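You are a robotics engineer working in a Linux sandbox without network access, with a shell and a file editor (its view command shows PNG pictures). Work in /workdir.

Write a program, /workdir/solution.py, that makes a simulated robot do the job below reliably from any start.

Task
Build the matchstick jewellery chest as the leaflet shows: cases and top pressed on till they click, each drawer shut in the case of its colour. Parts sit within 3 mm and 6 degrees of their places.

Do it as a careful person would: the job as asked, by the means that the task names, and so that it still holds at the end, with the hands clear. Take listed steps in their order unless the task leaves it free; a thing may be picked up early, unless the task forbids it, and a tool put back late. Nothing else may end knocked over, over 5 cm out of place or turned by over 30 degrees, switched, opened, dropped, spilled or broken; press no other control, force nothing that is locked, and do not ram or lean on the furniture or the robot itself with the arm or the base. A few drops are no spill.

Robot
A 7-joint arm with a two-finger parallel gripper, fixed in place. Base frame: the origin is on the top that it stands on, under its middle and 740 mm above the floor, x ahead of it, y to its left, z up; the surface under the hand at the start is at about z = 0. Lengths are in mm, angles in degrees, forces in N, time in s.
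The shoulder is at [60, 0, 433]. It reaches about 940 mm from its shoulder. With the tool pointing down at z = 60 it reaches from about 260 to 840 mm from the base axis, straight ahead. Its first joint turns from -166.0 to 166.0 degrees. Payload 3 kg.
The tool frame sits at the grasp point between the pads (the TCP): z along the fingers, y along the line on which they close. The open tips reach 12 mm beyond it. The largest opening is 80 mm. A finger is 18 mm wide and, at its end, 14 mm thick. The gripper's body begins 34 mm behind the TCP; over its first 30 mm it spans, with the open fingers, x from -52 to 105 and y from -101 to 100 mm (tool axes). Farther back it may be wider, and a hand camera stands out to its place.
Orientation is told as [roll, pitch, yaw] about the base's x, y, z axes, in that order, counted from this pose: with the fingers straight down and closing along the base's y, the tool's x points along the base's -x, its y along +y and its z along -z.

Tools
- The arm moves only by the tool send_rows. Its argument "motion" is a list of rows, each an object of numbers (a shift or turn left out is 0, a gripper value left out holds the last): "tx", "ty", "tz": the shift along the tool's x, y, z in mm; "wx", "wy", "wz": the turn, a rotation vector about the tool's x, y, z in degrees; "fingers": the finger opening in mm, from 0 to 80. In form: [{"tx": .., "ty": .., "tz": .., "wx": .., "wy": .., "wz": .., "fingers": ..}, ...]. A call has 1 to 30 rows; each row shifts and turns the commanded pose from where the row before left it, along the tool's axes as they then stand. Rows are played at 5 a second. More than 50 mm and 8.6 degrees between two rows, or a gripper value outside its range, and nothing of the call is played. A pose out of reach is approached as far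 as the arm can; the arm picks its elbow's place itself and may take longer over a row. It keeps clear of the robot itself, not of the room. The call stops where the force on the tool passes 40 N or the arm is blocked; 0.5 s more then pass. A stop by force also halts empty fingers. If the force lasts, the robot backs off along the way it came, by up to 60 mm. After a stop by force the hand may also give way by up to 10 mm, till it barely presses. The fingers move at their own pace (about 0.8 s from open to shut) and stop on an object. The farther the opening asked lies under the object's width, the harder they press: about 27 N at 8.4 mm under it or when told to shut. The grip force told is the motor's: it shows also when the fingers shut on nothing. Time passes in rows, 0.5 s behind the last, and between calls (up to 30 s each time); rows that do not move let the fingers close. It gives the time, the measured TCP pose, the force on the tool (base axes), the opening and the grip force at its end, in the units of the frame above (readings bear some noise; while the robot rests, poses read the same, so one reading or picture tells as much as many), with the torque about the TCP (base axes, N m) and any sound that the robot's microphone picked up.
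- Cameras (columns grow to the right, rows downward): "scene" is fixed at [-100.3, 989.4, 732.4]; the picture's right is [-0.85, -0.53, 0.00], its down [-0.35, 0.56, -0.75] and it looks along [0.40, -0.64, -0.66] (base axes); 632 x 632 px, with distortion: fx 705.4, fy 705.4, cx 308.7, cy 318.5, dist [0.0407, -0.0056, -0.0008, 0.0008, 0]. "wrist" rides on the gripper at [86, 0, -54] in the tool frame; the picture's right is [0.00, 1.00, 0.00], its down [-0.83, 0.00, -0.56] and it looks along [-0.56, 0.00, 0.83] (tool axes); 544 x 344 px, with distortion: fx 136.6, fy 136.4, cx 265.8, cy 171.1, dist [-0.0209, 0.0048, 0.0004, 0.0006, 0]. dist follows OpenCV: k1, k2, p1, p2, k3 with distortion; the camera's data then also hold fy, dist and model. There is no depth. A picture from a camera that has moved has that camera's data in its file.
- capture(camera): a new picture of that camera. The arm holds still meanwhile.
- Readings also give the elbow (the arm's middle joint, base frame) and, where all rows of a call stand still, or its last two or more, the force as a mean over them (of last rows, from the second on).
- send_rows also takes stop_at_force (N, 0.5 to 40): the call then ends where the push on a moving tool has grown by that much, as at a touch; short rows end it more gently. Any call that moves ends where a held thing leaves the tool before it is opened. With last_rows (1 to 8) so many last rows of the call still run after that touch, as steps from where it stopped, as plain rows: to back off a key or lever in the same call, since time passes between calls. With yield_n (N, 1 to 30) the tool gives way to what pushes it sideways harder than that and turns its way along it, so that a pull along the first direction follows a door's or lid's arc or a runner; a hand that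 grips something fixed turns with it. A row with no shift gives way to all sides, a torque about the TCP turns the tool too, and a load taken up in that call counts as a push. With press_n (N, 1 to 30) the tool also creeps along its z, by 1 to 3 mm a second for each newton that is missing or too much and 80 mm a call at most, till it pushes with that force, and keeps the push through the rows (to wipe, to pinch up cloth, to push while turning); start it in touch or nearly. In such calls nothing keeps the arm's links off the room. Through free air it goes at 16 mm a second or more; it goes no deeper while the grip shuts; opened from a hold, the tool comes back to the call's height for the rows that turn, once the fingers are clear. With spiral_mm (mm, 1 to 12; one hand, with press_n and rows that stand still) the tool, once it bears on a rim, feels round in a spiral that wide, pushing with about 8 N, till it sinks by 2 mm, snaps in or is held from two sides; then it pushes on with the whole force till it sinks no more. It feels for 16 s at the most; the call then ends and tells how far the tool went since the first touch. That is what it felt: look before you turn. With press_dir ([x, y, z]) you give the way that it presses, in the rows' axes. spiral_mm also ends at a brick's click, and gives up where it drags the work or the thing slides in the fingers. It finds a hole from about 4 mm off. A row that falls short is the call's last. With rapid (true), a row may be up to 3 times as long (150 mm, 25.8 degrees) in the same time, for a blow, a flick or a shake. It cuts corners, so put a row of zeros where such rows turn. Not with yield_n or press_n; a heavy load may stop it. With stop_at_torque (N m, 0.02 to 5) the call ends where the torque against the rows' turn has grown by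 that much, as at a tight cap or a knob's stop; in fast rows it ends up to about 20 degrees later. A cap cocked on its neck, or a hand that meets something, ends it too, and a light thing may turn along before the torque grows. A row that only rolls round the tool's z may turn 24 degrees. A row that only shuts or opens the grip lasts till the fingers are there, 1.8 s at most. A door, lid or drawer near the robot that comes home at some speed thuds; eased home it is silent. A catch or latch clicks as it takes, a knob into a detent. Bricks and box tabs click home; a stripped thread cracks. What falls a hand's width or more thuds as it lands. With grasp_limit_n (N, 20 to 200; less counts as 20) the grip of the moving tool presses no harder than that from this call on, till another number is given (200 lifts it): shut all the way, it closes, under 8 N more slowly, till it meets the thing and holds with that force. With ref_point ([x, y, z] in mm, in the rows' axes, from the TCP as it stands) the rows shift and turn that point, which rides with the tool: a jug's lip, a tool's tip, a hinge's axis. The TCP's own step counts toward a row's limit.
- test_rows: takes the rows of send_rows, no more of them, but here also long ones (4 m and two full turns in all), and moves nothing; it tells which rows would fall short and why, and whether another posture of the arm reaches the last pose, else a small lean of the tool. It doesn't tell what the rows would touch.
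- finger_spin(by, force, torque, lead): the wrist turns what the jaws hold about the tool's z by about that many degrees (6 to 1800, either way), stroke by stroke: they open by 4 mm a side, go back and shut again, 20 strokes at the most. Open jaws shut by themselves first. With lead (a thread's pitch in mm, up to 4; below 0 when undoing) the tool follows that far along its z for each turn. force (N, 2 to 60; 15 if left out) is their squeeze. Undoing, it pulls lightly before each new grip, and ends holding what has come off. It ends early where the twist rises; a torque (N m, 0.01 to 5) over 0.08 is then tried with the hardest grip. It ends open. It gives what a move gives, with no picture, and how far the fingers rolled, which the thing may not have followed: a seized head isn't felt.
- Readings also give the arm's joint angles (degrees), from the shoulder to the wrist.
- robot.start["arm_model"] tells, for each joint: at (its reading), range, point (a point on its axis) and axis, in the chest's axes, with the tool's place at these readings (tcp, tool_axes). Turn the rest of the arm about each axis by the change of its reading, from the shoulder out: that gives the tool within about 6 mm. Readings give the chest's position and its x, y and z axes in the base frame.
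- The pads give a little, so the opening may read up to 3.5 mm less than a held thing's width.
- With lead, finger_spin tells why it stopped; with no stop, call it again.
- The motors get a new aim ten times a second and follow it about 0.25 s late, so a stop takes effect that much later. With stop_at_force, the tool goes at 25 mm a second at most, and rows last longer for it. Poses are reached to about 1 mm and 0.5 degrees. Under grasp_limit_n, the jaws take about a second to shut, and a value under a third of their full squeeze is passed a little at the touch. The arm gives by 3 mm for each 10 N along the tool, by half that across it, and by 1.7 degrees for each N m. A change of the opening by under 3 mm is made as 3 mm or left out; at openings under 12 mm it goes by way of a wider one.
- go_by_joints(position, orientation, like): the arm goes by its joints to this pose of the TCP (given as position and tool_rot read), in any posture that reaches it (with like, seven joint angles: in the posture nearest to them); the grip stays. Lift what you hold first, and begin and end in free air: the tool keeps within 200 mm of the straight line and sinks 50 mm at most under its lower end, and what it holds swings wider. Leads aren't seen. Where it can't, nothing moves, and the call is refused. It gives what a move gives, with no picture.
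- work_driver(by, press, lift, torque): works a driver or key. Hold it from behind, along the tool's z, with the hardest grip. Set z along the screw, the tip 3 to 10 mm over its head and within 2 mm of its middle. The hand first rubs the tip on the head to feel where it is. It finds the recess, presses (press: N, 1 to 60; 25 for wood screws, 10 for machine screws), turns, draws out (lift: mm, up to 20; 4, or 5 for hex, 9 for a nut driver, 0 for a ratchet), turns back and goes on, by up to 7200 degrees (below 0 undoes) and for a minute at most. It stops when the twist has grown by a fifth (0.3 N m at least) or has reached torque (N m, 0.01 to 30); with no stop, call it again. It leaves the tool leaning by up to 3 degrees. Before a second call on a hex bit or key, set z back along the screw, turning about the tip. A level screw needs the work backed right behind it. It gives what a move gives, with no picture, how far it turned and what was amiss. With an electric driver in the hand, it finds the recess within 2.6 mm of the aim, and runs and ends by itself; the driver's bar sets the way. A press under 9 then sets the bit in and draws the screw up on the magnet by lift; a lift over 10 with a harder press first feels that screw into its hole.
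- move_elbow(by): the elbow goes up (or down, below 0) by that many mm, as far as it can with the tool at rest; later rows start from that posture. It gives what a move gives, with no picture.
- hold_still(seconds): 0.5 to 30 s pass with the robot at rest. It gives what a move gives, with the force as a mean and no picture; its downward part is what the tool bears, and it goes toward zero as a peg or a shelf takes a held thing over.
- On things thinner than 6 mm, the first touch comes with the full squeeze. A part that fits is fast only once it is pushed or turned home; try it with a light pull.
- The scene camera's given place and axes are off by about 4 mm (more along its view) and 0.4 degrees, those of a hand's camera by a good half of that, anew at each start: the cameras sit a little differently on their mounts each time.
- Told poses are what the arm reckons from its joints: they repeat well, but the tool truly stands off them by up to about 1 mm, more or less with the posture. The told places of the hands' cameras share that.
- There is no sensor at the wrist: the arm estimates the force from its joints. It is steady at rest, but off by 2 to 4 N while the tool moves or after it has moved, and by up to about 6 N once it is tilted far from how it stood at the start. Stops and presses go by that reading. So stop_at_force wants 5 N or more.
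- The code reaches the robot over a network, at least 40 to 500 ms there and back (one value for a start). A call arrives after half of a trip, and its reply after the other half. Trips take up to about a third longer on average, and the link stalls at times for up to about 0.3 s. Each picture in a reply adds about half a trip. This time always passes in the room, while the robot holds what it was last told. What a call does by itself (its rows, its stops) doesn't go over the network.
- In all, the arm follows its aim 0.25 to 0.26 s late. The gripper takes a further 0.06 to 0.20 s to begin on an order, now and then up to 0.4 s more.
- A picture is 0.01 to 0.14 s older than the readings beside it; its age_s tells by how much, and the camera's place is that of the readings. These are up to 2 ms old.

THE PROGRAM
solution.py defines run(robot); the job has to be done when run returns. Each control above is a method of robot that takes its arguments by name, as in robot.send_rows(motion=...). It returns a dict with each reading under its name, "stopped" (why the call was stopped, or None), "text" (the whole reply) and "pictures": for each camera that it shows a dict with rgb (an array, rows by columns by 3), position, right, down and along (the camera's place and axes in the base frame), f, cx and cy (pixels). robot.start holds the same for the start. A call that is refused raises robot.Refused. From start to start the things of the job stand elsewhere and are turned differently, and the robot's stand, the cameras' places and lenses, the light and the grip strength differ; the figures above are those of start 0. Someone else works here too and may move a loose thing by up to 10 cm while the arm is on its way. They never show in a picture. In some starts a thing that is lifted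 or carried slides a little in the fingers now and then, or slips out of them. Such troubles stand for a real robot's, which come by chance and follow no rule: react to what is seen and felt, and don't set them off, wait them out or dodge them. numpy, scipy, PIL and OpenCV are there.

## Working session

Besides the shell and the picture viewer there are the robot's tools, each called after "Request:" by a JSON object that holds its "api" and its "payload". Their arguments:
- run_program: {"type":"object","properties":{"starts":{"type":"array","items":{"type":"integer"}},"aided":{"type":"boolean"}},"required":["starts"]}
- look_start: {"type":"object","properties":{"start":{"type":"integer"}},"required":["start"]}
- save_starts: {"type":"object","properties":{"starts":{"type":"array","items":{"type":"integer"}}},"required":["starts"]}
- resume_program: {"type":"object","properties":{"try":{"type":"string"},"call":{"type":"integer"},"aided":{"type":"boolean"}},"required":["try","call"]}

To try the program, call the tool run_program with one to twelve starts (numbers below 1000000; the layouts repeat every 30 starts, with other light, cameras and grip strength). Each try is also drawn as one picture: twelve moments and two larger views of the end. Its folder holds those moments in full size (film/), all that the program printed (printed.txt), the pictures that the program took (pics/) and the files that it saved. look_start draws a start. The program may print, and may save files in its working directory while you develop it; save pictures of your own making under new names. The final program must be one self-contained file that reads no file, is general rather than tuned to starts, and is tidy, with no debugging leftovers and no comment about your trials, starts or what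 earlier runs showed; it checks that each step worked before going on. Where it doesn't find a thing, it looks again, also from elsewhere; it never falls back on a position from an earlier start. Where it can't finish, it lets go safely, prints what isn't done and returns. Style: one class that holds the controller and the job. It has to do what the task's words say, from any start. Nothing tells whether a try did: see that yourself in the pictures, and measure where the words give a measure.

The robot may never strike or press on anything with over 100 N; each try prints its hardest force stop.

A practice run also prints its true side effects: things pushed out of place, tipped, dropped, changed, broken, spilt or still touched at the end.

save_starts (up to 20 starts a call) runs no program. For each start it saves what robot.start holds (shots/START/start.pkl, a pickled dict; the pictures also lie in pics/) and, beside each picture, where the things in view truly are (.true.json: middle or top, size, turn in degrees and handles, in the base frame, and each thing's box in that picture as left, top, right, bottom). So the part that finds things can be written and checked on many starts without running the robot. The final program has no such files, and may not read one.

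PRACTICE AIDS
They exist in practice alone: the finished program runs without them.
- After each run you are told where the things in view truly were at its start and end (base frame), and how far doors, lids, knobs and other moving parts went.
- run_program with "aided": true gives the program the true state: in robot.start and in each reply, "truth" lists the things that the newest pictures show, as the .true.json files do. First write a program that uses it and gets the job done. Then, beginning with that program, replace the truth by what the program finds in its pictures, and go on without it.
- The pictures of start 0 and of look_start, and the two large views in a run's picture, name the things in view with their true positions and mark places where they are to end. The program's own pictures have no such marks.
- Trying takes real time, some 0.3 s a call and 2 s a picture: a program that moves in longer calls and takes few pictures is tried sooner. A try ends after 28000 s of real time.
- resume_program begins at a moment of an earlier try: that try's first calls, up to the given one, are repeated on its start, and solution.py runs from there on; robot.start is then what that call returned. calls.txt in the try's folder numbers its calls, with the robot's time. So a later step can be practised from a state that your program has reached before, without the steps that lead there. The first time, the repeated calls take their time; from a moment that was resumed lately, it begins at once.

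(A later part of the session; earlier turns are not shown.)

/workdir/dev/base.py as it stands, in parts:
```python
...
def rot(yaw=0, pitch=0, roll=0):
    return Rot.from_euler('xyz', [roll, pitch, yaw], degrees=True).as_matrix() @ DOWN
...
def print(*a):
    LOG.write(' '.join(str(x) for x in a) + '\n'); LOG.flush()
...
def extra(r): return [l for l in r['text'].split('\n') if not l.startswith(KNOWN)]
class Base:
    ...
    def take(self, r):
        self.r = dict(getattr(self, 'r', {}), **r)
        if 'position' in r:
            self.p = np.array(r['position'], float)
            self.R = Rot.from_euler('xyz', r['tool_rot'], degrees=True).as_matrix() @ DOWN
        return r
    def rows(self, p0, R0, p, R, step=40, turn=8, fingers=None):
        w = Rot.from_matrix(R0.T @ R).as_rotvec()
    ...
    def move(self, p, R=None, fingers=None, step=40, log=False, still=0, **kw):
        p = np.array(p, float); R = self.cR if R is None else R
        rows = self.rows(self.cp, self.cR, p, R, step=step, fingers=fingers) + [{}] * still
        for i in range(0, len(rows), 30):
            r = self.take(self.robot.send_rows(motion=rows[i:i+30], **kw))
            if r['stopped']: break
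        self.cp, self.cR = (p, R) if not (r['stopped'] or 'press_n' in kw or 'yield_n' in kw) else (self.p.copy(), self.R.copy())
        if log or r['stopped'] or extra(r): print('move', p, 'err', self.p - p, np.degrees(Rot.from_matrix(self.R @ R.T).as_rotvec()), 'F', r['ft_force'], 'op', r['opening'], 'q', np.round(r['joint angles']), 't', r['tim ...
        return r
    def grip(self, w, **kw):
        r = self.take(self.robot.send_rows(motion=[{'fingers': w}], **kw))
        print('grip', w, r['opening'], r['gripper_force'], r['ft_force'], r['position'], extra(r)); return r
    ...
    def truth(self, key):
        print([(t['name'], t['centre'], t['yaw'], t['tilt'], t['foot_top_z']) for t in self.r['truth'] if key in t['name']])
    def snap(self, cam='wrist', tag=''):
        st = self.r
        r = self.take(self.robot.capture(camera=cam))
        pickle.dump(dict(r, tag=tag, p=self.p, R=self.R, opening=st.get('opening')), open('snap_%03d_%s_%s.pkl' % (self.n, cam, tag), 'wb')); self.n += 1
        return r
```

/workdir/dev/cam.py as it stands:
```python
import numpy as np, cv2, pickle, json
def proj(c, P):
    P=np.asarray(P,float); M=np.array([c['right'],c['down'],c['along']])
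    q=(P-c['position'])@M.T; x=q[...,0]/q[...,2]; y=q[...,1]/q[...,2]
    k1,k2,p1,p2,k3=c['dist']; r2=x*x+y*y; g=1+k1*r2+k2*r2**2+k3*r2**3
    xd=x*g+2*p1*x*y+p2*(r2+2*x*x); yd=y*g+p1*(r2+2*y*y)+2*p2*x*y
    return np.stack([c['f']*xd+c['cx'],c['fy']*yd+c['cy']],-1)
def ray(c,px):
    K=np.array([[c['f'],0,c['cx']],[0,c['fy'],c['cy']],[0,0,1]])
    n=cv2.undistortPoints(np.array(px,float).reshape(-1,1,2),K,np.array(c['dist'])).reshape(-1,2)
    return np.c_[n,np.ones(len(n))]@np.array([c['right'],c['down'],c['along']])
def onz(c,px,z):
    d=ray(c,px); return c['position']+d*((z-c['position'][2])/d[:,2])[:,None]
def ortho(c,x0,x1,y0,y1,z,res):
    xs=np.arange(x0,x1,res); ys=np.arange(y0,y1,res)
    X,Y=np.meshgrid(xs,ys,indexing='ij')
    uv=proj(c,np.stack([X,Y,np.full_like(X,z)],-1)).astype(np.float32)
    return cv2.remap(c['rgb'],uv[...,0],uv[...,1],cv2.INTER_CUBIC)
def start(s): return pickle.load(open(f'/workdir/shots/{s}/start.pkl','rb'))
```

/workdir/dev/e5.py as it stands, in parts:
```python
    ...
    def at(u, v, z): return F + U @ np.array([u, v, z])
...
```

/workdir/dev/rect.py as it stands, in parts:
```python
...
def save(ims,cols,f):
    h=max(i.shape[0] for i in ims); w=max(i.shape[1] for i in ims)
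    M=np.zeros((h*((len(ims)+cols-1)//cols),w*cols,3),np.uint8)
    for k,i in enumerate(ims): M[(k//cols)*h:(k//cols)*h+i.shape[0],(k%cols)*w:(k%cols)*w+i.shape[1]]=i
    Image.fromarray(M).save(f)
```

View /workdir/tmp/a.png

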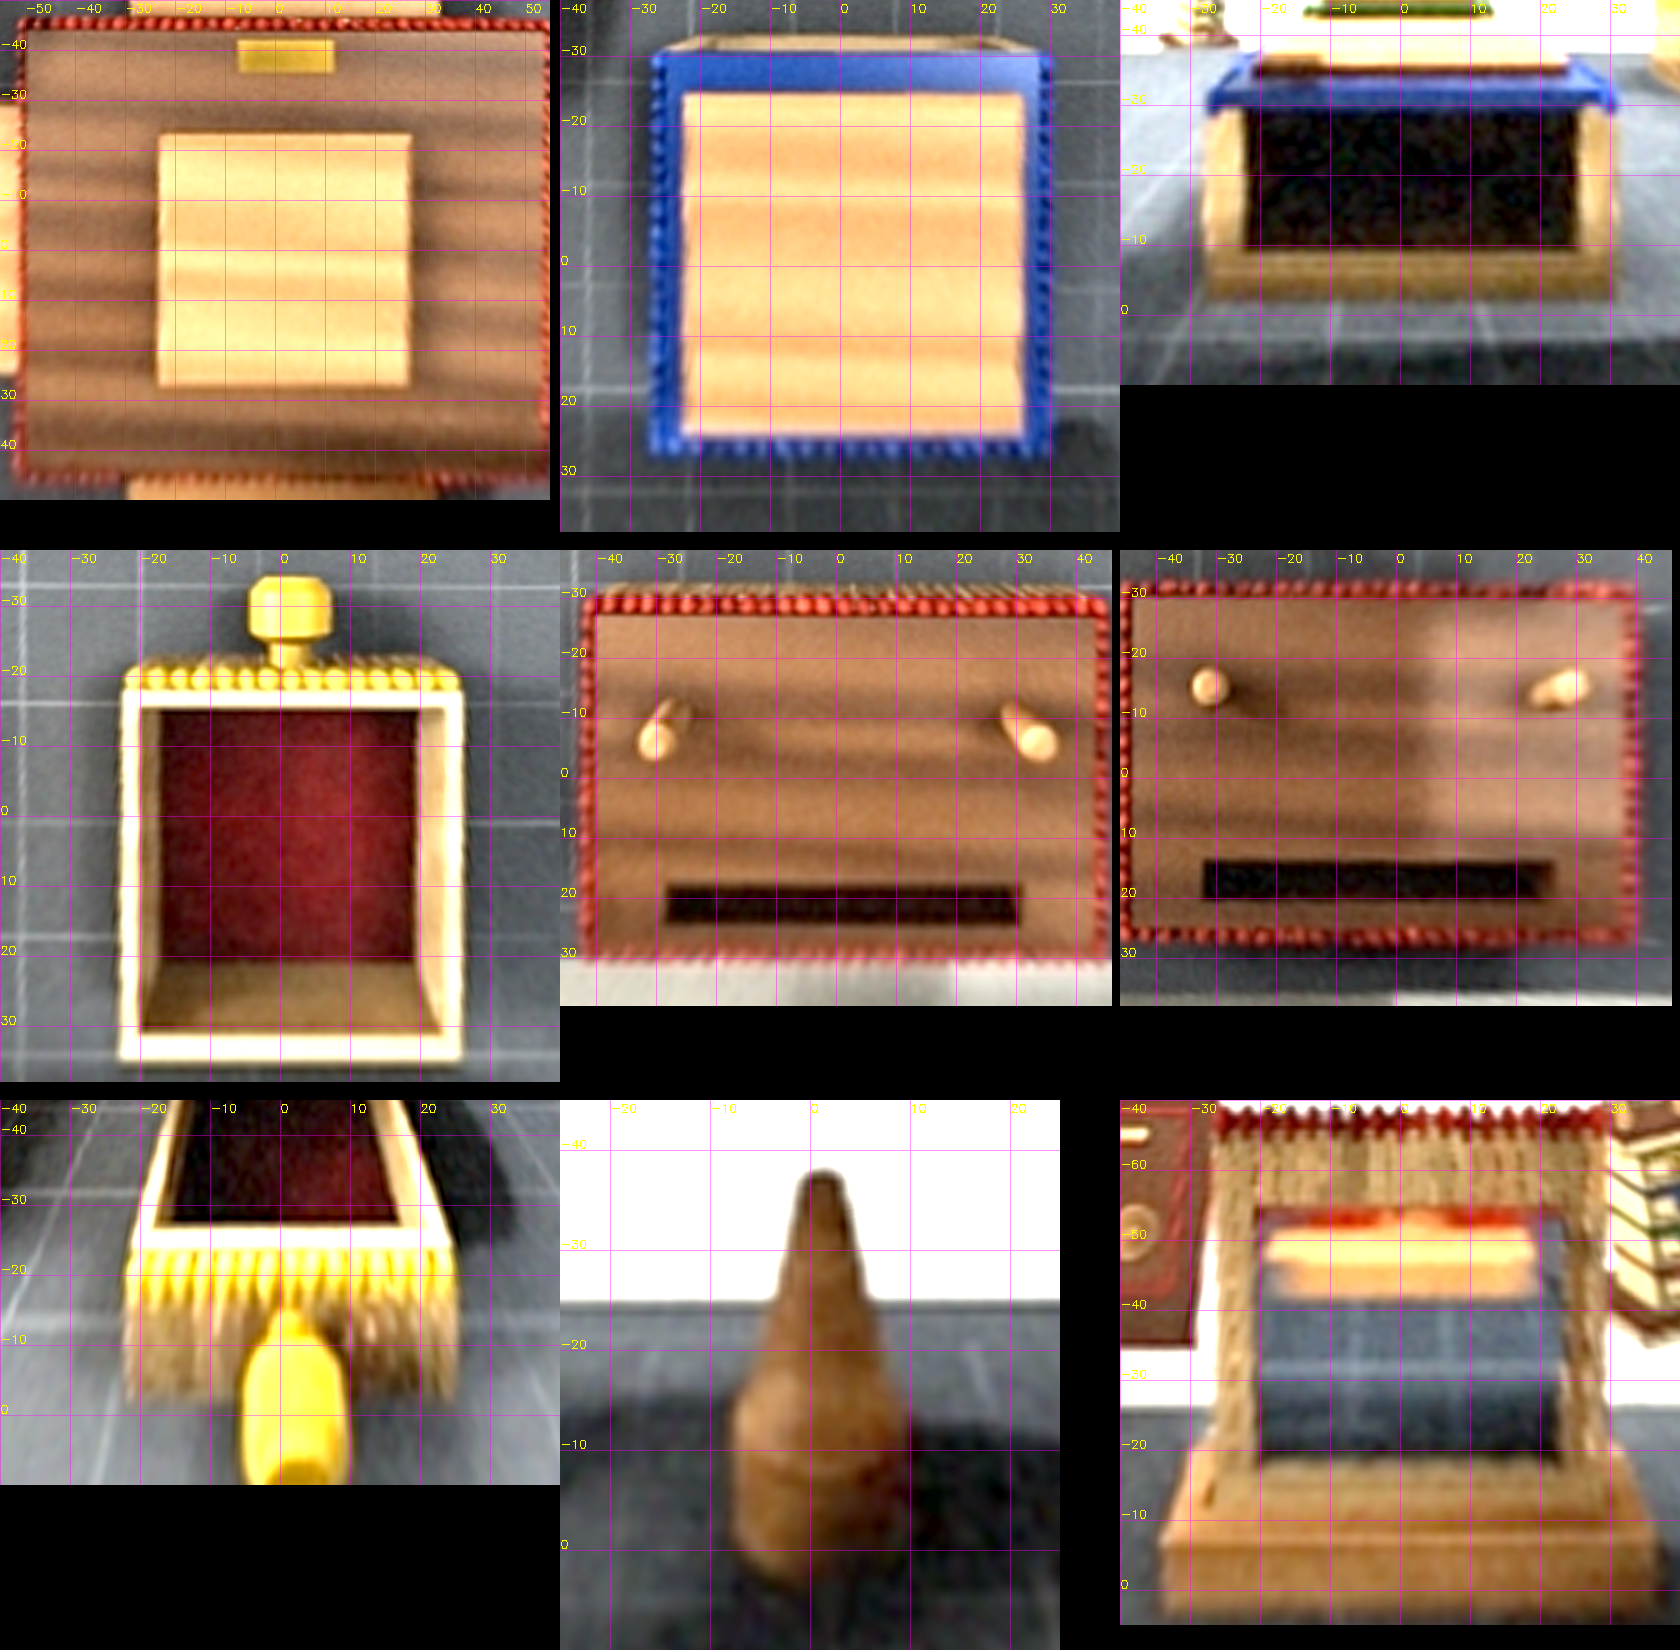

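```bash
cd /workdir; python3 -c "
import sys; sys.path.insert(0,'dev')
from rect import *
ims=[]
for s in (1,7,9,26,6,3):
    c=start(s)['pictures']['scene']
    im=c['rgb'].copy(); im=(255*(im/255.)**0.6).astype(np.uint8); S=3
    im=cv2.resize(im,None,fx=S,fy=S,interpolation=cv2.INTER_CUBIC)
    for z,col in ((100,(255,0,255)),(70,(0,255,255))):
        P=proj(c,[[-185,-135,z],[150,-135,z],[150,205,z],[-185,205,z]])*S+1
        cv2.polylines(im,[P.astype(np.int32)],True,col,1)
    m=(proj(c,[[80,60,80]])[0]*S).astype(int); m=np.clip(m,[300,250],[632*S-300,632*S-250])
    ims.append(im[m[1]-250:m[1]+250,m[0]-300:m[0]+300])
save(ims,3,'tmp/a.png')
"
```

```text
(no output)
```

View /workdir/tmp/a.png

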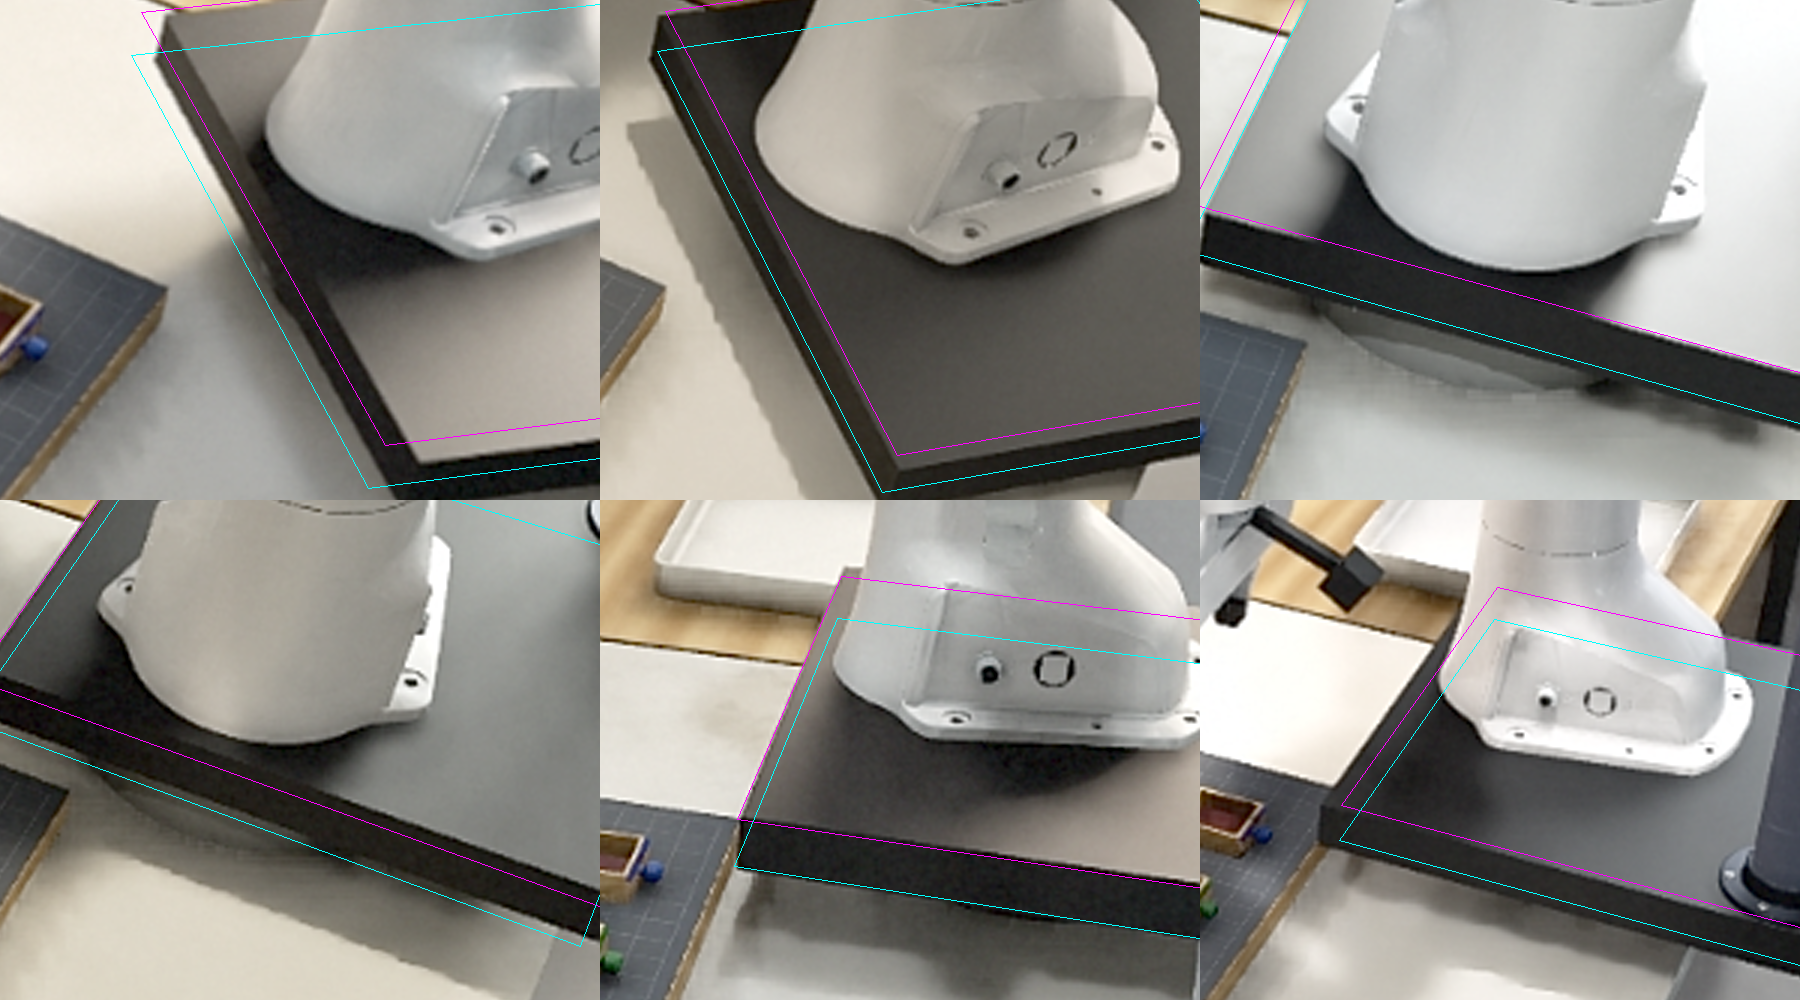

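```bash
cd /workdir; cat > dev/e6.py <<'EOF'
def run(robot):
    b = Base(robot)
    F = np.array([237., 425.5, 0])
    b.move(F + [60, -100, 230], rot(90), fingers=80)
    b.move(F + [138, -160.5, 100], rot(90))
    b.move(F + [138, -160.5, 70], rot(90), step=15); b.snap(tag='pretop')
    b.move(F + [138, -160.5, 42], rot(90), step=10, still=1, log=True)
    b.grip(0)
    b.move(F + [138, -160.5, 100], rot(90)); b.snap(tag='heldtop')
    b.move(F + [100, -140, 200], rot(90))
    b.move(F + [0, 0, 200], rot(90))
    b.move(F + [0, 0, 184], rot(90), step=8, still=1, log=True); b.snap(tag='heldtop')
    b.move(F + [0, 0, 179], rot(90), step=3, still=1, log=True)
    r = b.move(b.cp, still=4, press_n=15, spiral_mm=4, log=True)
    b.grip(80)
    b.move(F + [0, 0, 230], rot(90)); b.snap(tag='done'); b.truth('chest top')
    b.move(F + [100, -150, 230], rot(45, 10))
    for k, (u, v) in enumerate([(41,-245),(-59,-145),(-59,-245),(41,-145)]):
        Rp = rot(0, 25)
        b.move(F + [110, -170, 130], Rp, fingers=66, log=True)
        g = F + [u + 10, v - .5, 44]
        b.move(g + [20, 0, 45], Rp, log=True); b.snap(tag='predrawer')
        b.move(g, Rp, step=12, still=1, log=True)
        b.grip(0)
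        b.move(g + [10, 0, 35], Rp, log=True); b.snap(tag='helddrawer')
        b.move(F + [110, -170, 130], Rp)
        b.move(F + [150, -130, 230], Rp)
        b.move(F + [100, 160, 250], Rp)
        s = F + [-60, 160, 44]
        b.move(s + [0, 0, 30], Rp)
        b.move(s + [0,0,0.5], Rp, step=10, still=1, log=True)
        b.grip(66)
        b.move(s + [0, 0, 50], Rp)
        Ri = rot(0, -35)
        g = s + [-10 - 17, 0, 0]
        b.move(g + [0, 0, 50], Ri, log=True); b.snap(tag='staged'); b.truth('little drawer')
        b.move(g, Ri, step=12, still=1, log=True)
        b.grip(0)
        zf = 41 + 7.5 + 30 * k + 17
        b.move(g + [0, 0, 30], Ri)
        b.move(F + [-95, 120, max(zf, 80)], Ri)
        b.move(F + [-95, 0, max(zf, 80)], Ri)
        b.move(F + [-29 - 50 - 4, 0, zf], Ri, step=8, still=2, log=True); b.snap(tag='mouth'); b.snap('scene', tag='mouth')
        for d in (2, 6, 12):
            b.move(F + [-29 - 50 + d, 0, zf], Ri, step=3, still=2, log=True); b.snap(tag='in'); b.truth('foot')
        b.move(F + [-29 - 50 + 29, 0, zf], Ri, step=3, still=2, log=True)
        b.grip(60)
        b.move(F + [-29 - 50 - 20, 0, zf], Ri, step=10); b.snap(tag='released'); b.truth('little drawer')
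        b.grip(0)
        zk = 41 + 7 + 30 * k + 9.5 + 4.7
        b.move(F + [-29 - 50 - 8, 0, zk], Ri, step=10)
        b.move(F + [-29 - 13 - 14.3 - 2, 0, zk], Ri, step=4, still=2, log=True); b.snap(tag='pushed'); b.truth('little drawer')
        for d in (0, 2, 4):
            b.move(F + [-29 - 13 - 14.3 + d, 0, zk], Ri, step=4, still=2, log=True); b.snap(tag='pushed'); b.truth('little drawer'); b.truth('foot')
        b.move(F + [-95, 0, zk], Ri, step=10); b.snap(tag='shut'); b.truth('little drawer')
        b.move(F + [-95, 100, 180], Ri)
        b.move(F + [0, 130, 260], rot())
        b.move(F + [120, -100, 260], Rp)
EOF
cat dev/base.py dev/e6.py > solution.py
```

```text
(no output)
```

Request:
{"api": "resume_program", "payload": {"try": "runs/005_start10", "call": 134, "aided": true}}

```text
start 10: the program ran to its end; ended at 428 s after 214 calls; force stops 5, the hardest at 65 N; side effects: none; picture: runs/010_start10/film.png
truly, at the start (base frame, mm): red little drawer middle [278.0, 180.0, 36.0], turned -90.0 degrees; green little drawer middle [178.0, 280.0, 36.0], turned -90.0 degrees; blue little drawer middle [178.0, 180.0, 36.0], turned -90.0 degrees; yellow little drawer middle [278.0, 280.0, 36.0], turned -90.0 degrees; little mirror middle [379.0, 425.0, 60.0], turned -90.0 degrees; ring cone middle [375.0, 175.0, 45.0], turned -90.0 degrees; ring cone middle [375.0, 120.0, 45.0], turned -90.0 degrees; red drawer case middle [187.0, 705.0, 44.0], turned -90.0 degrees; green drawer case middle [317.0, 585.0, 44.0], turned -90.0 degrees; blue drawer case middle [187.0, 585.0, 44.0], turned -90.0 degrees; yellow drawer case middle [317.0, 705.0, 44.0], turned -90.0 degrees; chest top middle [375.0, 265.0, 40.0], turned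 -90.0 degrees; chest foot middle [237.0, 425.0, 36.0], turned -90.0 degrees; drawer work board middle [267.0, 425.0, 19.0], turned -90.0 degrees; jewellery chest leaflet middle [545.0, 338.0, 133.0], turned -91.0 degrees
truly, at the end (base frame, mm): red little drawer middle [192.0, 526.0, 36.0], turned -93.0 degrees; green little drawer middle [126.0, 286.0, 36.0], turned -91.0 degrees; blue little drawer middle [126.0, 186.0, 36.0], turned -91.0 degrees; yellow little drawer middle [294.0, 268.0, 36.0], turned -162.0 degrees; little mirror middle [328.0, 428.0, 65.0], turned -91.0 degrees; ring cone middle [322.0, 179.0, 45.0], turned -91.0 degrees; ring cone middle [322.0, 124.0, 45.0], turned -91.0 degrees; red drawer case middle [201.0, 431.0, 67.0], turned -103.0 degrees; green drawer case middle [198.0, 429.0, 97.0], turned -103.0 degrees; blue drawer case middle [195.0, 426.0, 126.0], turned -103.0 degrees; yellow drawer case middle [192.0, 424.0, 156.0], turned -103.0 degrees; chest top middle [189.0, 422.0, 183.0], turned -103.0 degrees; chest foot middle [204.0, 433.0, 45.0], turned -103.0 degrees; jewellery chest leaflet middle [545.0, 338.0, 133.0], turned -91.0 degrees; drawer work board middle [216.0, 430.0, 19.0], turned -91.0 degrees
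```

```bash
cd /workdir; R=$(ls -d runs/* | tail -1); sed -e "s/ little drawer//g; s/\.0\b//g; s/  */ /g" $R/log.txt | cut -c1-230 | head -75
```

```text
move [375. 265. 42.] err [ 0. 0.2 -0.6] [ 0. -0.1 0.1] F [0.3, 1.6, -0.2] op 79.9 q [ 39. 37. -0. 145. -6. -2. -45.] t 165.3 []
grip 0 57.4 30.3 [0.3, 1.4, -0.2] [375, 265.2, 41.5] []
move [237. 425.5 184. ] err [-0.2 0.6 -0.9] [ 0.2 -0. 0. ] F [-0.3, 0.5, -2.7] op 57.4 q [ 56. 15. 11. 145. -7. 21. -17.] t 172.3 []
move [237. 425.5 179. ] err [-0.1 0.2 -0.5] [ 0.2 -0.1 -0. ] F [0.8, 0.7, -2] op 57.4 q [ 56. 15. 10. 144. -8. 20. -17.] t 173.7 []
move [237. 425.5 179. ] err [-0.9 -1. -2.5] [0.5 0. 0.5] F [5.4, 1.6, 6.8] op 57.4 q [ 55. 16. 11. 145. -8. 20. -17.] t 191 ['the tool went since the first touch: [-0.9, -1.7, -0.2]']
grip 80 79.9 0 [1.7, 1.5, -1.5] [236.3, 424.5, 176.6] []
[('chest top', [237, 425, 175], -90, 0, [163, 188])]
move [347. 255.5 130. ] err [-1. -0.2 -4.4] [-0.18 0.4 0.19] F [0.3, 1.3, -3.5] op 66 q [ 35. 22. 3. 142. 23. 39. 17.] t 197.4 []
move [308. 180. 89.] err [-0.7 -1.3 -3.5] [-0. 0.3 0.3] F [0.1, 1.9, -2] op 66 q [ 32. 24. 2. 153. 28. 28. 5.] t 198.7 []
move [288. 180. 44.] err [-0.7 -0.9 -2.1] [-0. 0.3 0.4] F [-1.8, 0.6, 3.4] op 65.7 q [ 29. 33. 6. 152. 33. 20. 2.] t 200.6 []
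grip 0 46.5 30.2 [0.3, 2.6, 1.4] [287.6, 179.2, 41.9] []
move [298. 180. 79.] err [-1.4 -1.3 -3. ] [-0.09 0.5 0.64] F [0.9, 2.3, -2.9] op 46.5 q [ 31. 26. 4. 153. 29. 26. 5.] t 203.2 []
move [177. 585.5 44.5] err [-3.4 -2.3 -2.6] [-0. 0.5 0.6] F [-0.3, 1.6, 0.9] op 46.5 q [ 62. 53. 14. 103. 23. 36. 50.] t 212.8 []
grip 66 66.3 0 [-0.8, 1.6, 2.4] [173.7, 583.4, 41.9] []
move [150. 585.5 94. ] err [-3.5 -2.6 -2.6] [0.16 0.6 0.41] F [0.4, 0.6, -0.7] op 66.3 q [127. 54. -39. 114. -8. 25. 107.] t 217.5 []
[('red', [164, 583, 36], -90, 0, [27, 46]), ('green', [178, 280, 36], -90, 0, [27, 46]), ('blue', [178, 180, 36], -90, 0, [27, 46]), ('yellow', [278, 280, 36], -90, 0, [27, 46])]
move [150. 585.5 44. ] err [-4.1 -2.5 -1.7] [-0. 0.6 0.4] F [-2, -1.5, 3.5] op 66.7 q [128. 63. -39. 110. 2. 23. 103.] t 219.5 []
grip 0 46.2 29.8 [-1.5, 0.5, 2.4] [145.7, 583, 42.3] []
move [142. 425.5 80. ] err [ -4.6 116.1 -3.3] [-0. 0.5 0.5] F [0.2, -0.6, -0.1] op 46.2 q [125. 50. -36. 121. -20. 22. 118.] t 225.1 ["out of reach, approached as far as the arm can: row 1 (row 1: the arm would meet the robot's bo
move [154. 425.5 65.5] err [ -4.2 116.5 -3.4] [-0. 0.5 0.5] F [-1.8, -0.9, -1.4] op 46.2 q [127. 54. -38. 120. -13. 19. 113.] t 226.7 []
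move [160. 425.5 65.5] err [ -4.2 116.7 -3.2] [-0. 0.5 0.5] F [-1.8, 0, -2.4] op 46.2 q [127. 55. -38. 120. -12. 19. 111.] t 228.5 []
[('chest foot', [237, 425, 36], -90, 0, [27, 45])]
move [164. 425.5 65.5] err [ -4.5 116.3 -3.3] [-0. 0.5 0.5] F [-1.2, 0.8, -1.1] op 46.2 q [128. 55. -39. 121. -9. 18. 110.] t 230.1 []
[('chest foot', [237, 425, 36], -90, 0, [27, 45])]
move [170. 425.5 65.5] err [ -4.3 116.3 -3.3] [-0. 0.5 0.5] F [-0.8, -0.7, -0.8] op 46.2 q [128. 56. -39. 121. -7. 18. 108.] t 231.7 []
[('chest foot', [237, 425, 36], -90, 0, [27, 45])]
move [187. 425.5 65.5] err [ -4.7 116.3 -3.7] [-0. 0.5 0.5] F [-0.1, 0, -1.6] op 46.2 q [128. 58. -41. 121. -1. 16. 102.] t 234.1 []
grip 60 60.1 0.1 [-0.3, 0.1, -1.5] [182.3, 541.8, 61.7] []
[('red', [201, 542, 36], -90, 0, [27, 46]), ('green', [178, 280, 36], -90, 0, [27, 46]), ('blue', [178, 180, 36], -90, 0, [27, 46]), ('yellow', [278, 280, 36], -90, 0, [27, 46])]
grip 0 0 21.1 [-0.3, -1.9, -0.5] [133.6, 541.3, 62.4] []
move [178.7 425.5 62.2] err [ -4.5 116.6 -4.1] [-0. 0.5 0.5] F [-0.3, -0.6, -2] op 0 q [128. 58. -40. 120. -3. 17. 104.] t 242.7 []
[('red', [201, 542, 36], -90, 0, [27, 46]), ('green', [178, 280, 36], -90, 0, [27, 46]), ('yellow', [278, 280, 36], -90, 0, [27, 46])]
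move [180.7 425.5 62.2] err [ -4.1 116.6 -3.9] [-0. 0.5 0.5] F [-0.2, -0.9, -1.5] op 0 q [128. 58. -40. 120. -3. 17. 104.] t 244.1 []
[('red', [201, 542, 36], -90, 0, [27, 46]), ('green', [178, 280, 36], -90, 0, [27, 46]), ('yellow', [278, 280, 36], -90, 0, [27, 46])]
[('chest foot', [237, 425, 36], -90, 0, [27, 45])]
move [182.7 425.5 62.2] err [ -4.7 116.4 -3.8] [-0. 0.5 0.5] F [-0.5, -1.1, -1.8] op 0 q [128. 58. -40. 120. -1. 16. 102.] t 245.5 []
[('red', [201, 542, 36], -90, 0, [27, 46]), ('green', [178, 280, 36], -90, 0, [27, 46]), ('yellow', [278, 280, 36], -90, 0, [27, 46])]
[('chest foot', [237, 425, 36], -90, 0, [27, 45])]
move [184.7 425.5 62.2] err [ -4.6 116.5 -3.6] [-0. 0.5 0.5] F [-0.1, -0.7, -1.2] op 0 q [128. 58. -40. 120. -1. 16. 102.] t 246.9 []
[('red', [203, 542, 36], -90, 0, [27, 46]), ('green', [178, 280, 36], -90, 0, [27, 46]), ('yellow', [278, 280, 36], -90, 0, [27, 46])]
[('chest foot', [237, 425, 36], -90, 0, [27, 45])]
[('red', [203, 542, 36], -90, 0, [27, 46]), ('green', [178, 280, 36], -90, 0, [27, 46]), ('yellow', [278, 280, 36], -90, 0, [27, 46])]
move [347. 255.5 130. ] err [ -3. 117.6 -5.4] [-0.18 0.5 0.59] F [-0.2, 3.2, -0.7] op 65.7 q [ 65. 31. -17. 127. 38. 48. 18.] t 256.1 []
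move [208. 280. 89.] err [ 25.3 117.5 14.6] [ 1.9 0.09 -1.49] F [1.6, 0.3, -1.7] op 65.7 q [ 70. 28. -8. 136. 50. 36. 19.] t 257.7 stopped in row 4: the force on the tool passed its limit at 52 N (the readings are from after the s
move [188. 280. 44.] err [ 0.8 -1.1 -0.3] [-0.27 -0.1 0.53] F [0.8, 0.6, -3.1] op 65.7 q [ 65. 33. -1. 148. 66. 25. -2.] t 261.1 ['stops so far: 1, the hardest at 52 N']
grip 0 0 23.8 [0.8, 0.7, -3.2] [188.8, 279.1, 43.7] ['stops so far: 1, the hardest at 52 N']
move [198. 280. 79.] err [ 0.7 -0.9 0.2] [-0.27 -0.1 0.43] F [-0.9, 0.4, -2.9] op 0 q [ 67. 25. -4. 152. 59. 28. 4.] t 263.3 ['stops so far: 1, the hardest at 52 N']
move [347. 255.5 130. ] err [1.5 0.2 1. ] [-0.27 -0. 0.53] F [0.6, 1.6, -3.6] op 0 q [ 61. 23. -22. 141. 35. 44. 8.] t 264.9 ['stops so far: 1, the hardest at 52 N']
move [387. 295.5 230. ] err [0.2 1.1 0.7] [-0.36 -0.4 0.47] F [1.6, 2.1, -2.1] op 0 q [ 62. 13. -25. 134. 24. 57. 20.] t 266.1 ['stops so far: 1, the hardest at 52 N']
move [337. 585.5 250. ] err [ 0.1 0. -0.7] [-0.27 -0.3 0.43] F [-0.5, 2.1, -2] op 0 q [ 71. 38. -15. 91. 32. 70. 42.] t 269.1 ['stops so far: 1, the hardest at 52 N']
move [177. 585.5 74. ] err [-0.3 -1. -3. ] [-0.27 -0.3 0.43] F [0.7, 2.4, -2.5] op 0 q [ 80. 48. -6. 103. 42. 44. 41.] t 271.7 ['stops so far: 1, the hardest at 52 N']
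move [177. 585.5 44.5] err [ 0.2 -1.2 -2.4] [-0.27 -0.3 0.43] F [0.1, 1.6, -1.6] op 0 q [ 79. 52. -5. 101. 43. 43. 40.] t 273.1 ['stops so far: 1, the hardest at 52 N']
grip 66 64.4 0 [-2, 13.4, -2.3] [176, 588.5, 44] ['stops so far: 1, the hardest at 52 N']
move [177. 585.5 94. ] err [-0.5 -1.7 -3.2] [-0.27 -0.3 0.33] F [-0.6, 0.8, -3.5] op 66.7 q [ 80. 45. -6. 105. 41. 45. 42.] t 275.6 ['stops so far: 1, the hardest at 52 N']
move [150. 585.5 94. ] err [-0.2 -1.4 -2.2] [-0.08 -0.4 0.24] F [-0.4, 0.8, -1.9] op 66.7 q [127. 55. -39. 114. -8. 26. 107.] t 278.5 ['stops so far: 1, the hardest at 52 N']
[('red', [147, 527, 36], -102, 0, [27, 46]), ('yellow', [230, 281, 36], -87, 0, [27, 46])]
move [150. 585.5 44. ] err [-0.3 2.9 15.6] [-1.87 -0.43 0.47] F [-0.8, -0.2, 6.7] op 66.7 q [128. 62. -40. 109. 1. 27. 101.] t 280.5 stopped in row 6: the force on the tool passed its limit at 43 N (the readings are from after the
grip 0 0 21.7 [-0.4, -0.9, 1.3] [150.4, 588, 58.6] ['stops so far: 2, the hardest at 52 N']
move [150. 585.5 74. ] err [ 0.6 -1.3 -1.5] [0.66 0.1 0.06] F [-0.6, -0.2, -0.5] op 0 q [128. 58. -40. 113. -3. 24. 106.] t 282.9 ['stops so far: 2, the hardest at 52 N']
move [142. 545.5 95.5] err [ 2.6 8.7 -6.9] [ 0.74 -0. 0.02] F [0.6, 0.7, -2] op 0 q [126. 50. -37. 120. -19. 23. 117.] t 284.4 ["out of reach, approached as far as the arm can: row 2 (row 2: the arm would meet the robot's body; sh
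move [142. 425.5 95.5] err [ 2.9 119. -6.8] [ 0.66 -0. -0.14] F [1.7, 0.2, -2.4] op 0 q [127. 49. -38. 122. -19. 22. 117.] t 285.2 ["out of reach, approached as far as the arm can: row 1 (row 1: the arm would meet the robot's body
move [154. 425.5 95.5] err [ 2.8 118.6 -6.9] [ 0.66 -0. -0.14] F [0.3, -0.7, -1] op 0 q [127. 50. -39. 122. -17. 21. 115.] t 286.6 ['stops so far: 2, the hardest at 52 N']
move [160. 425.5 95.5] err [ 2. 118.6 -6.5] [ 0.57 -0.1 -0.3 ] F [-1.4, -0.6, 0] op 0 q [127. 51. -40. 122. -15. 20. 113.] t 288.4 ['stops so far: 2, the hardest at 52 N']
[('chest foot', [191, 431, 41], -91, 6, [27, 55])]
move [164. 425.5 95.5] err [ 2.4 118.9 -6.9] [ 0.57 -0.1 -0.3 ] F [-1.4, -0.5, -1.1] op 0 q [127. 51. -40. 122. -15. 20. 113.] t 290 ['stops so far: 2, the hardest at 52 N']
[('chest foot', [196, 430, 41], -91, 6, [28, 55])]
move [170. 425.5 95.5] err [ 1.9 118.9 -6.9] [ 0.57 -0.1 -0.3 ] F [-0.9, -0.6, 0] op 0 q [127. 52. -40. 122. -13. 20. 111.] t 291.6 ['stops so far: 2, the hardest at 52 N']
[('chest foot', [199, 430, 43], -91, 4, [30, 55])]
move [187. 425.5 95.5] err [ 2.3 118.3 -6.8] [ 0.66 -0. -0.14] F [-0.4, 0.7, -1.2] op 0 q [128. 54. -42. 122. -7. 18. 105.] t 294 ['stops so far: 2, the hardest at 52 N']
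grip 60 60.1 0 [0, 0.6, -1.4] [189.4, 543.8, 88.6] ['stops so far: 2, the hardest at 52 N']
move [138. 425.5 95.5] err [ 6.5 118.9 -7.2] [ 0.65 -0.1 -0.24] F [-0.1, 0.1, -0.6] op 60.1 q [126. 49. -37. 122. -21. 22. 119.] t 297.5 ["out of reach, approached as far as the arm can: row 5 (row 5: the arm would meet the robot'
[('red', [146, 531, 36], -103, 0, [27, 46]), ('green', [126, 286, 36], -91, 0, [27, 46]), ('blue', [126, 186, 36], -91, 0, [27, 46]), ('yellow', [230, 281, 36], -87, 0, [27, 46])]
grip 0 0 23.4 [-0.2, 0, -0.5] [144.3, 544.4, 88.2] ['stops so far: 2, the hardest at 52 N']
move [150. 425.5 92.2] err [ 6. 118.4 -6.7] [ 0.57 -0. -0.3 ] F [-0.7, 0.7, -0.5] op 0 q [126. 51. -38. 122. -17. 21. 115.] t 300.1 ['stops so far: 2, the hardest at 52 N']
move [178.7 425.5 92.2] err [ 5.7 118.3 -7.4] [ 0.65 -0.1 -0.24] F [-1.6, -1, -1.5] op 0 q [128. 54. -42. 122. -7. 18. 106.] t 302.7 ['stops so far: 2, the hardest at 52 N']
```

```bash
cd /workdir; cat > dev/kin.py <<'EOF'
import numpy as np, pickle
from scipy.spatial.transform import Rotation as Rot
DOWN = np.diag([-1.0, 1.0, -1.0])
def rot(yaw=0, pitch=0, roll=0):
    return Rot.from_euler('xyz', [roll, pitch, yaw], degrees=True).as_matrix() @ DOWN
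def rod(a,t):
    K=np.array([[0,-a[2],a[1]],[a[2],0,-a[0]],[-a[1],a[0],0]]); return np.eye(3)+np.sin(t)*K+(1-np.cos(t))*K@K
class Arm:
    def __init__(s,st):
        m=st['arm_model']; o=np.array(st['chest position'])
        s.at=np.array(m['at']); s.rng=np.array(m['range']); s.pt=np.array(m['point'])+o; s.ax=np.array(m['axis']); s.ax/=np.linalg.norm(s.ax,axis=1)[:,None]
        s.tcp=np.array(m['tcp'])+o; s.R=np.array(m['tool_axes']).T
    def fk(s,q):
        R=np.eye(3); t=np.zeros(3); P=[];A=[]
        for i in range(7):
            P.append(R@s.pt[i]+t); A.append(R@s.ax[i])
            r=rod(s.ax[i],np.radians(q[i]-s.at[i])); t=t+R@(s.pt[i]-r@s.pt[i]); R=R@r
        return R@s.tcp+t,R@s.R,np.array(P),np.array(A)
    def ik(s,p,R,q0,fix=None):
        q=np.array(q0,float)
        for it in range(60):
            a,Ra,P,A=s.fk(q)
            e=np.r_[p-a,200*Rot.from_matrix(R@Ra.T).as_rotvec()]
            if np.linalg.norm(e)<.05: return q
            J=np.r_[np.cross(A,a-P).T,200*A.T]
            if fix is not None: J[:,fix]=0
            d=np.degrees(J.T@np.linalg.solve(J@J.T+25*np.eye(6),e)); q+=d*min(1,20/np.abs(d).max())
        return None
EOF
python3 - <<'EOF'
import sys; sys.path.insert(0,'dev')
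from kin import *
np.set_printoptions(suppress=True,precision=0,linewidth=200)
st=pickle.load(open('shots/10/start.pkl','rb')); arm=Arm(st)
p,R,P,A=arm.fk([125,50,-36,121,-20,22,118]); print(p,P[[3,4,6]].tolist() and P[[3,4,6]])
rng=np.random.default_rng(0)
for tgt,R in (([154,425,65],rot(0,-35)),([185,425,155],rot(0,-35)),([154,425,65],rot(0,-30))):
  print(tgt)
  for q3 in range(-60,91,15):
    sols=[]
    for k in range(10):
        q=arm.ik(np.array(tgt,float),R,[90-q3*.7,40,q3,130,rng.uniform(-160,160),rng.uniform(-30,60),rng.uniform(-180,100)],fix=2)
        if q is None: continue
        q[4]=(q[4]+180)%360-180; q[6]=(q[6]+225)%360-225;q[5]=(q[5]+90)%360-90
        if not any(np.abs(q-x).max()<1 for x in sols) and q[1]>0 and 0<q[3]<180: sols.append(q)
    for q in sols:
        _,_,P,_=arm.fk(q); m=np.minimum(q-arm.rng[:,0],arm.rng[:,1]-q).min()
        if m>-12: print('  ',q,'margin %.0f'%m,'elbow',P[3],'wrist',P[4])
EOF
```

```text
[144. 543.  79.] [[-64. 261. 585.]
 [ 60. 465. 273.]
 [ 88. 543. 162.]]
[154, 425, 65]
   [ 143.   77.  -60.  112. -128.  -33. -118.] margin -0 elbow [-150.  248.  462.] wrist [ 69. 502. 259.]
   [153.  64. -45. 138.  51.  13.  69.] margin 11 elbow [-189.  192.  520.] wrist [  9. 343. 216.]
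   [ 134.   67.  -45.  107. -163.  -27.  -88.] margin 1 elbow [-115.  267.  501.] wrist [ 33. 513. 233.]
   [ 116.   40.  -30.  137.  -63.   18. -207.] margin 2 elbow [-14. 250. 630.] wrist [100. 385. 280.]
   [125.  61. -30. 107. 164. -27. -58.] margin -0 elbow [-86. 278. 521.] wrist [ -3. 500. 208.]
   [  99.   36.  -15.  135.  -74.   27. -201.] margin 8 elbow [ 40. 250. 642.] wrist [103. 394. 282.]
   [  84.   35.    0.  135.  -81.   35. -198.] margin 11 elbow [ 87. 247. 645.] wrist [104. 397. 282.]
   [102.  55.   0. 114. 116. -39. -18.] margin -6 elbow [ -2. 300. 547.] wrist [-33. 452. 187.]
   [  68.   36.   15.  134.  -87.   43. -197.] margin 12 elbow [133. 241. 641.] wrist [104. 399. 283.]
   [  53.   40.   30.  134.  -93.   52. -197.] margin 12 elbow [184. 230. 628.] wrist [104. 399. 283.]
   [  37.   49.   45.  135.  -99.   65. -199.] margin 10 elbow [247. 211. 598.] wrist [104. 397. 282.]
   [  19.   68.   60.  136. -111.   85. -203.] margin 6 elbow [327. 169. 515.] wrist [101. 390. 281.]
[185, 425, 155]
   [ 139.   61.  -60.  115. -152.  -31. -109.] margin 2 elbow [-116.  248.  552.] wrist [ 90. 508. 341.]
   [162.  59. -60. 145.  53.  20.  60.] margin 2 elbow [-195.  160.  559.] wrist [ 30. 349. 299.]
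   [ 110.   22.  -30.  143.  -64.   27. -218.] margin -9 elbow [ 34. 187. 700.] wrist [123. 371. 365.]
   [121.  47. -30. 115. 154. -31. -58.] margin 2 elbow [-50. 259. 598.] wrist [ 28. 499. 298.]
   [110.  43. -15. 118. 134. -35. -40.] margin -2 elbow [-13. 263. 612.] wrist [ 11. 482. 286.]
   [  95.   20.  -15.  142.  -69.   32. -214.] margin -5 elbow [ 65. 183. 703.] wrist [126. 375. 366.]
   [  80.   19.    0.  142.  -73.   36. -212.] margin -3 elbow [ 92. 179. 704.] wrist [127. 378. 367.]
   [  65.   20.   15.  142.  -77.   41. -211.] margin -2 elbow [118. 175. 703.] wrist [128. 380. 368.]
   [  50.   22.   30.  141.  -81.   46. -210.] margin -1 elbow [149. 169. 698.] wrist [129. 381. 368.]
   [  35.   27.   45.  141.  -85.   53. -209.] margin -0 elbow [188. 160. 687.] wrist [129. 382. 369.]
   [  20.   38.   60.  141.  -92.   64. -209.] margin 0 elbow [248. 144. 657.] wrist [129. 383. 369.]
   [   5.   67.   75.  142. -107.   92. -213.] margin -4 elbow [351. 104. 538.] wrist [127. 378. 367.]
[154, 425, 65]
   [ 140.   74.  -60.  114. -121.  -33. -129.] margin -0 elbow [-136.  257.  479.] wrist [ 98. 494. 272.]
   [ 130.   64.  -45.  109. -156.  -26.  -99.] margin 7 elbow [-96. 273. 520.] wrist [ 62. 512. 251.]
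   [152.  63. -45. 137.  63.  15.  57.] margin 12 elbow [-184.  196.  525.] wrist [  9. 352. 220.]
   [ 113.   39.  -30.  138.  -60.   13. -212.] margin -3 elbow [ -3. 250. 633.] wrist [115. 379. 282.]
   [122.  58. -30. 108. 171. -25. -68.] margin -7 elbow [-68. 282. 537.] wrist [ 22. 507. 228.]
   [  97.   35.  -15.  136.  -73.   22. -204.] margin 5 elbow [ 52. 248. 645.] wrist [120. 389. 284.]
   [112.  55. -15. 111. 141. -28. -41.] margin 5 elbow [-36. 289. 551.] wrist [ -7. 483. 211.]
   [100.  52.   0. 115. 119. -34. -23.] margin -1 elbow [  9. 296. 560.] wrist [-20. 459. 204.]
   [  81.   34.    0.  135.  -80.   30. -201.] margin 8 elbow [ 98. 243. 648.] wrist [121. 393. 285.]
   [  66.   36.   15.  135.  -86.   38. -200.] margin 9 elbow [144. 235. 644.] wrist [122. 395. 286.]
   [ 85.  54.  15. 117. 104. -44. -14.] margin -11 elbow [ 63. 302. 557.] wrist [-24. 446. 202.]
   [  50.   40.   30.  135.  -92.   47. -200.] margin 9 elbow [193. 223. 631.] wrist [122. 395. 286.]
   [  34.   48.   45.  135.  -99.   59. -201.] margin 8 elbow [254. 202. 601.] wrist [122. 393. 285.]
   [  17.   67.   60.  136. -110.   79. -205.] margin 4 elbow [333. 157. 521.] wrist [119. 387. 284.]
```

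```bash
cd /workdir; python3 - <<'EOF'
s=open('dev/base.py').read()
s=s.replace("""        rows = self.rows(self.cp, self.cR, p, R, step=step, fingers=fingers) + [{}] * still
""","""        rows = self.rows(self.cp, self.cR, p, R, step=step, fingers=fingers) + [{}] * still
        if step > 30:
            t = self.robot.test_rows(motion=rows[:30])
            if 'fall short' in t['text']: print('TEST', p, t['text']); raise RuntimeError('short')
""")
s=s.replace("""        return r
    def grip""","""        if 'out of reach' in r['text'] or 'passed its limit' in r['text']: raise RuntimeError('stop')
        return r
    def fine(self, p, R=None, tol=0.35, n=8):
        p = np.array(p, float); R = self.cR if R is None else R
        self.move(p, R, step=8, still=1)
        for k in range(n):
            e = p - self.p; w = Rot.from_matrix(R @ self.R.T)
            if np.abs(e).max() < tol and np.degrees(w.magnitude()) < 0.35: break
            self.move(self.cp + e, w.as_matrix() @ self.cR, step=8, still=1)
        print('fine', k, self.p - p, np.degrees(w.as_rotvec()), 'cmd off', self.cp - p, np.round(self.r['joint angles']))
    def elbow(self):
        q = np.round(self.r['joint angles']); r = self.take(self.robot.move_elbow(by=300)); print('elbow', q, np.round(r['joint angles']), self.p - self.cp, extra(r))
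    def grip""")
s=s.replace("""print([(t['name'], t['centre'], t['yaw'], t['tilt'], t['foot_top_z']) for t in self.r['truth'] if key in t['name']])""","""print('   T', *['%s %s y%g t%g z%s' % (t['name'], [int(x) for x in t['centre']], t['yaw'], t['tilt'], [int(x) for x in t['foot_top_z']]) for t in self.r['truth'] if any(k in t['name'] for k in key.split(','))])""")
open('dev/base.py','w').write(s)
EOF
cat > dev/e6.py <<'EOF'
def run(robot):
    b = Base(robot)
    F = np.array([237., 425.5, 0])
    b.move(F + [60, -100, 230], rot(90), fingers=80)
    b.move(F + [138, -160.5, 100], rot(90))
    b.move(F + [138, -160.5, 70], rot(90), step=15); b.snap(tag='pretop')
    b.move(F + [138, -160.5, 42], rot(90), step=10, still=1, log=True)
    b.grip(0)
    b.move(F + [138, -160.5, 100], rot(90)); b.snap(tag='heldtop')
    b.move(F + [100, -140, 200], rot(90))
    b.move(F + [0, 0, 200], rot(90))
    b.fine(F + [0, 0, 184], rot(90)); b.snap(tag='heldtop')
    b.move(b.cp - [0,0,5], step=3, still=1, log=True)
    for i in range(8):
        r = b.move(b.cp - [0,0,2], still=2, step=3); print(b.p - F, r['ft_force'])
        if 'snap' in r['text']: break
    b.move(b.p + [0,0,0.5], step=3)
    b.grip(80)
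    b.move(F + [0, 0, 230], rot(90)); b.snap(tag='done'); b.truth('chest top')
    b.move(F + [100, -150, 230], rot(45, 10))
    for k, (u, v, name) in enumerate([(41,-245,'red l'),(-59,-145,'green l'),(-59,-245,'blue l'),(41,-145,'yellow l')]):
        Rp = rot(0, 25)
        b.move(F + [110, -170, 130], Rp, fingers=66); b.elbow()
        g = F + [u + 10, v - .5, 43.5]
        b.move(g + [20, 0, 45], Rp); b.snap(tag='predrawer')
        b.move(g, Rp, step=12, still=1, log=True)
        b.grip(0)
        b.move(g + [10, 0, 35], Rp); b.snap(tag='helddrawer')
        b.move(F + [110, -170, 130], Rp)
        b.move(F + [150, -130, 230], Rp)
        b.move(F + [100, 160, 250], Rp)
        s = F + [-60, 160, 43.5]
        b.move(s + [0, 0, 30], Rp)
        b.move(s + [0,0,0.5], Rp, step=10, still=1)
        b.grip(66)
        b.move(s + [0, 0, 90], Rp)
        b.move(s + [0, 0, 90], rot(90)); b.move(s + [0, 0, 90], rot(180))
        Ri = Rot.from_euler('y', -60, degrees=True).as_matrix() @ rot(180)
        g = s + [-10 - 19 + 1, 0, -0.5]
        b.move(g + [-20, 0, 40], Ri, log=True); b.elbow(); b.snap(tag='staged'); b.truth(name)
        b.move(g + [0, 0, 10], Ri, step=12); b.fine(g, Ri, tol=.6); b.snap(tag='staged')
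        b.grip(0); h = b.p[2] - 27; b.snap(tag='gripped')
        zf = 41 + 7.6 + 30 * k + h
        b.move(g + [0, 0, 30], Ri)
        b.move(F + [-95, 120, max(zf, 80)], Ri)
        b.move(F + [-95, 0, max(zf, 80)], Ri); b.elbow()
        b.fine(F + [-29 - 51 - 4, 0, zf], Ri); b.snap(tag='mouth'); b.snap('scene', tag='mouth'); b.truth(name)
        for d in (6, 4, 6):
            b.move(b.cp + [d, 0, 0], step=3, still=2); print(b.p - F - [-80, 0, zf], b.r['ft_force']); b.snap(tag='in'); b.truth('foot,top,' + name)
        b.move(b.cp + [21, 0, 0], step=3, still=2); print(b.p - F - [-80, 0, zf], b.r['ft_force'])
        b.grip(60)
        b.move(F + [-29 - 50 - 10, 0, zf], Ri, step=10); b.snap(tag='released'); b.truth('foot,top,' + name)
        b.grip(0)
        zk = 41 + 7 + 30 * k + 9.5 + 0
        b.move(F + [-29 - 50 - 8, 0, zk], Ri, step=10)
        b.move(F + [-29 - 13 - 14.3 - 2, 0, zk], Ri, step=4, still=2); b.snap(tag='pushed'); b.truth(name)
        for d in (0, 2, 4):
            b.move(F + [-29 - 13 - 14.3 + d, 0, zk], Ri, step=4, still=2); print(b.p - F, b.r['ft_force']); b.snap(tag='pushed'); b.truth('foot,top,' + name)
        b.move(F + [-95, 0, zk], Ri, step=10); b.snap(tag='shut'); b.truth('foot,top,' + name)
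        b.move(F + [-95, 100, 180], Ri)
        b.move(F + [-60, 160, 250], rot(180)); b.move(F + [0, 130, 260], rot(90))
        b.move(F + [120, -100, 260], Rp)
EOF
cat dev/base.py dev/e6.py > solution.py
```

```text
(no output)
```

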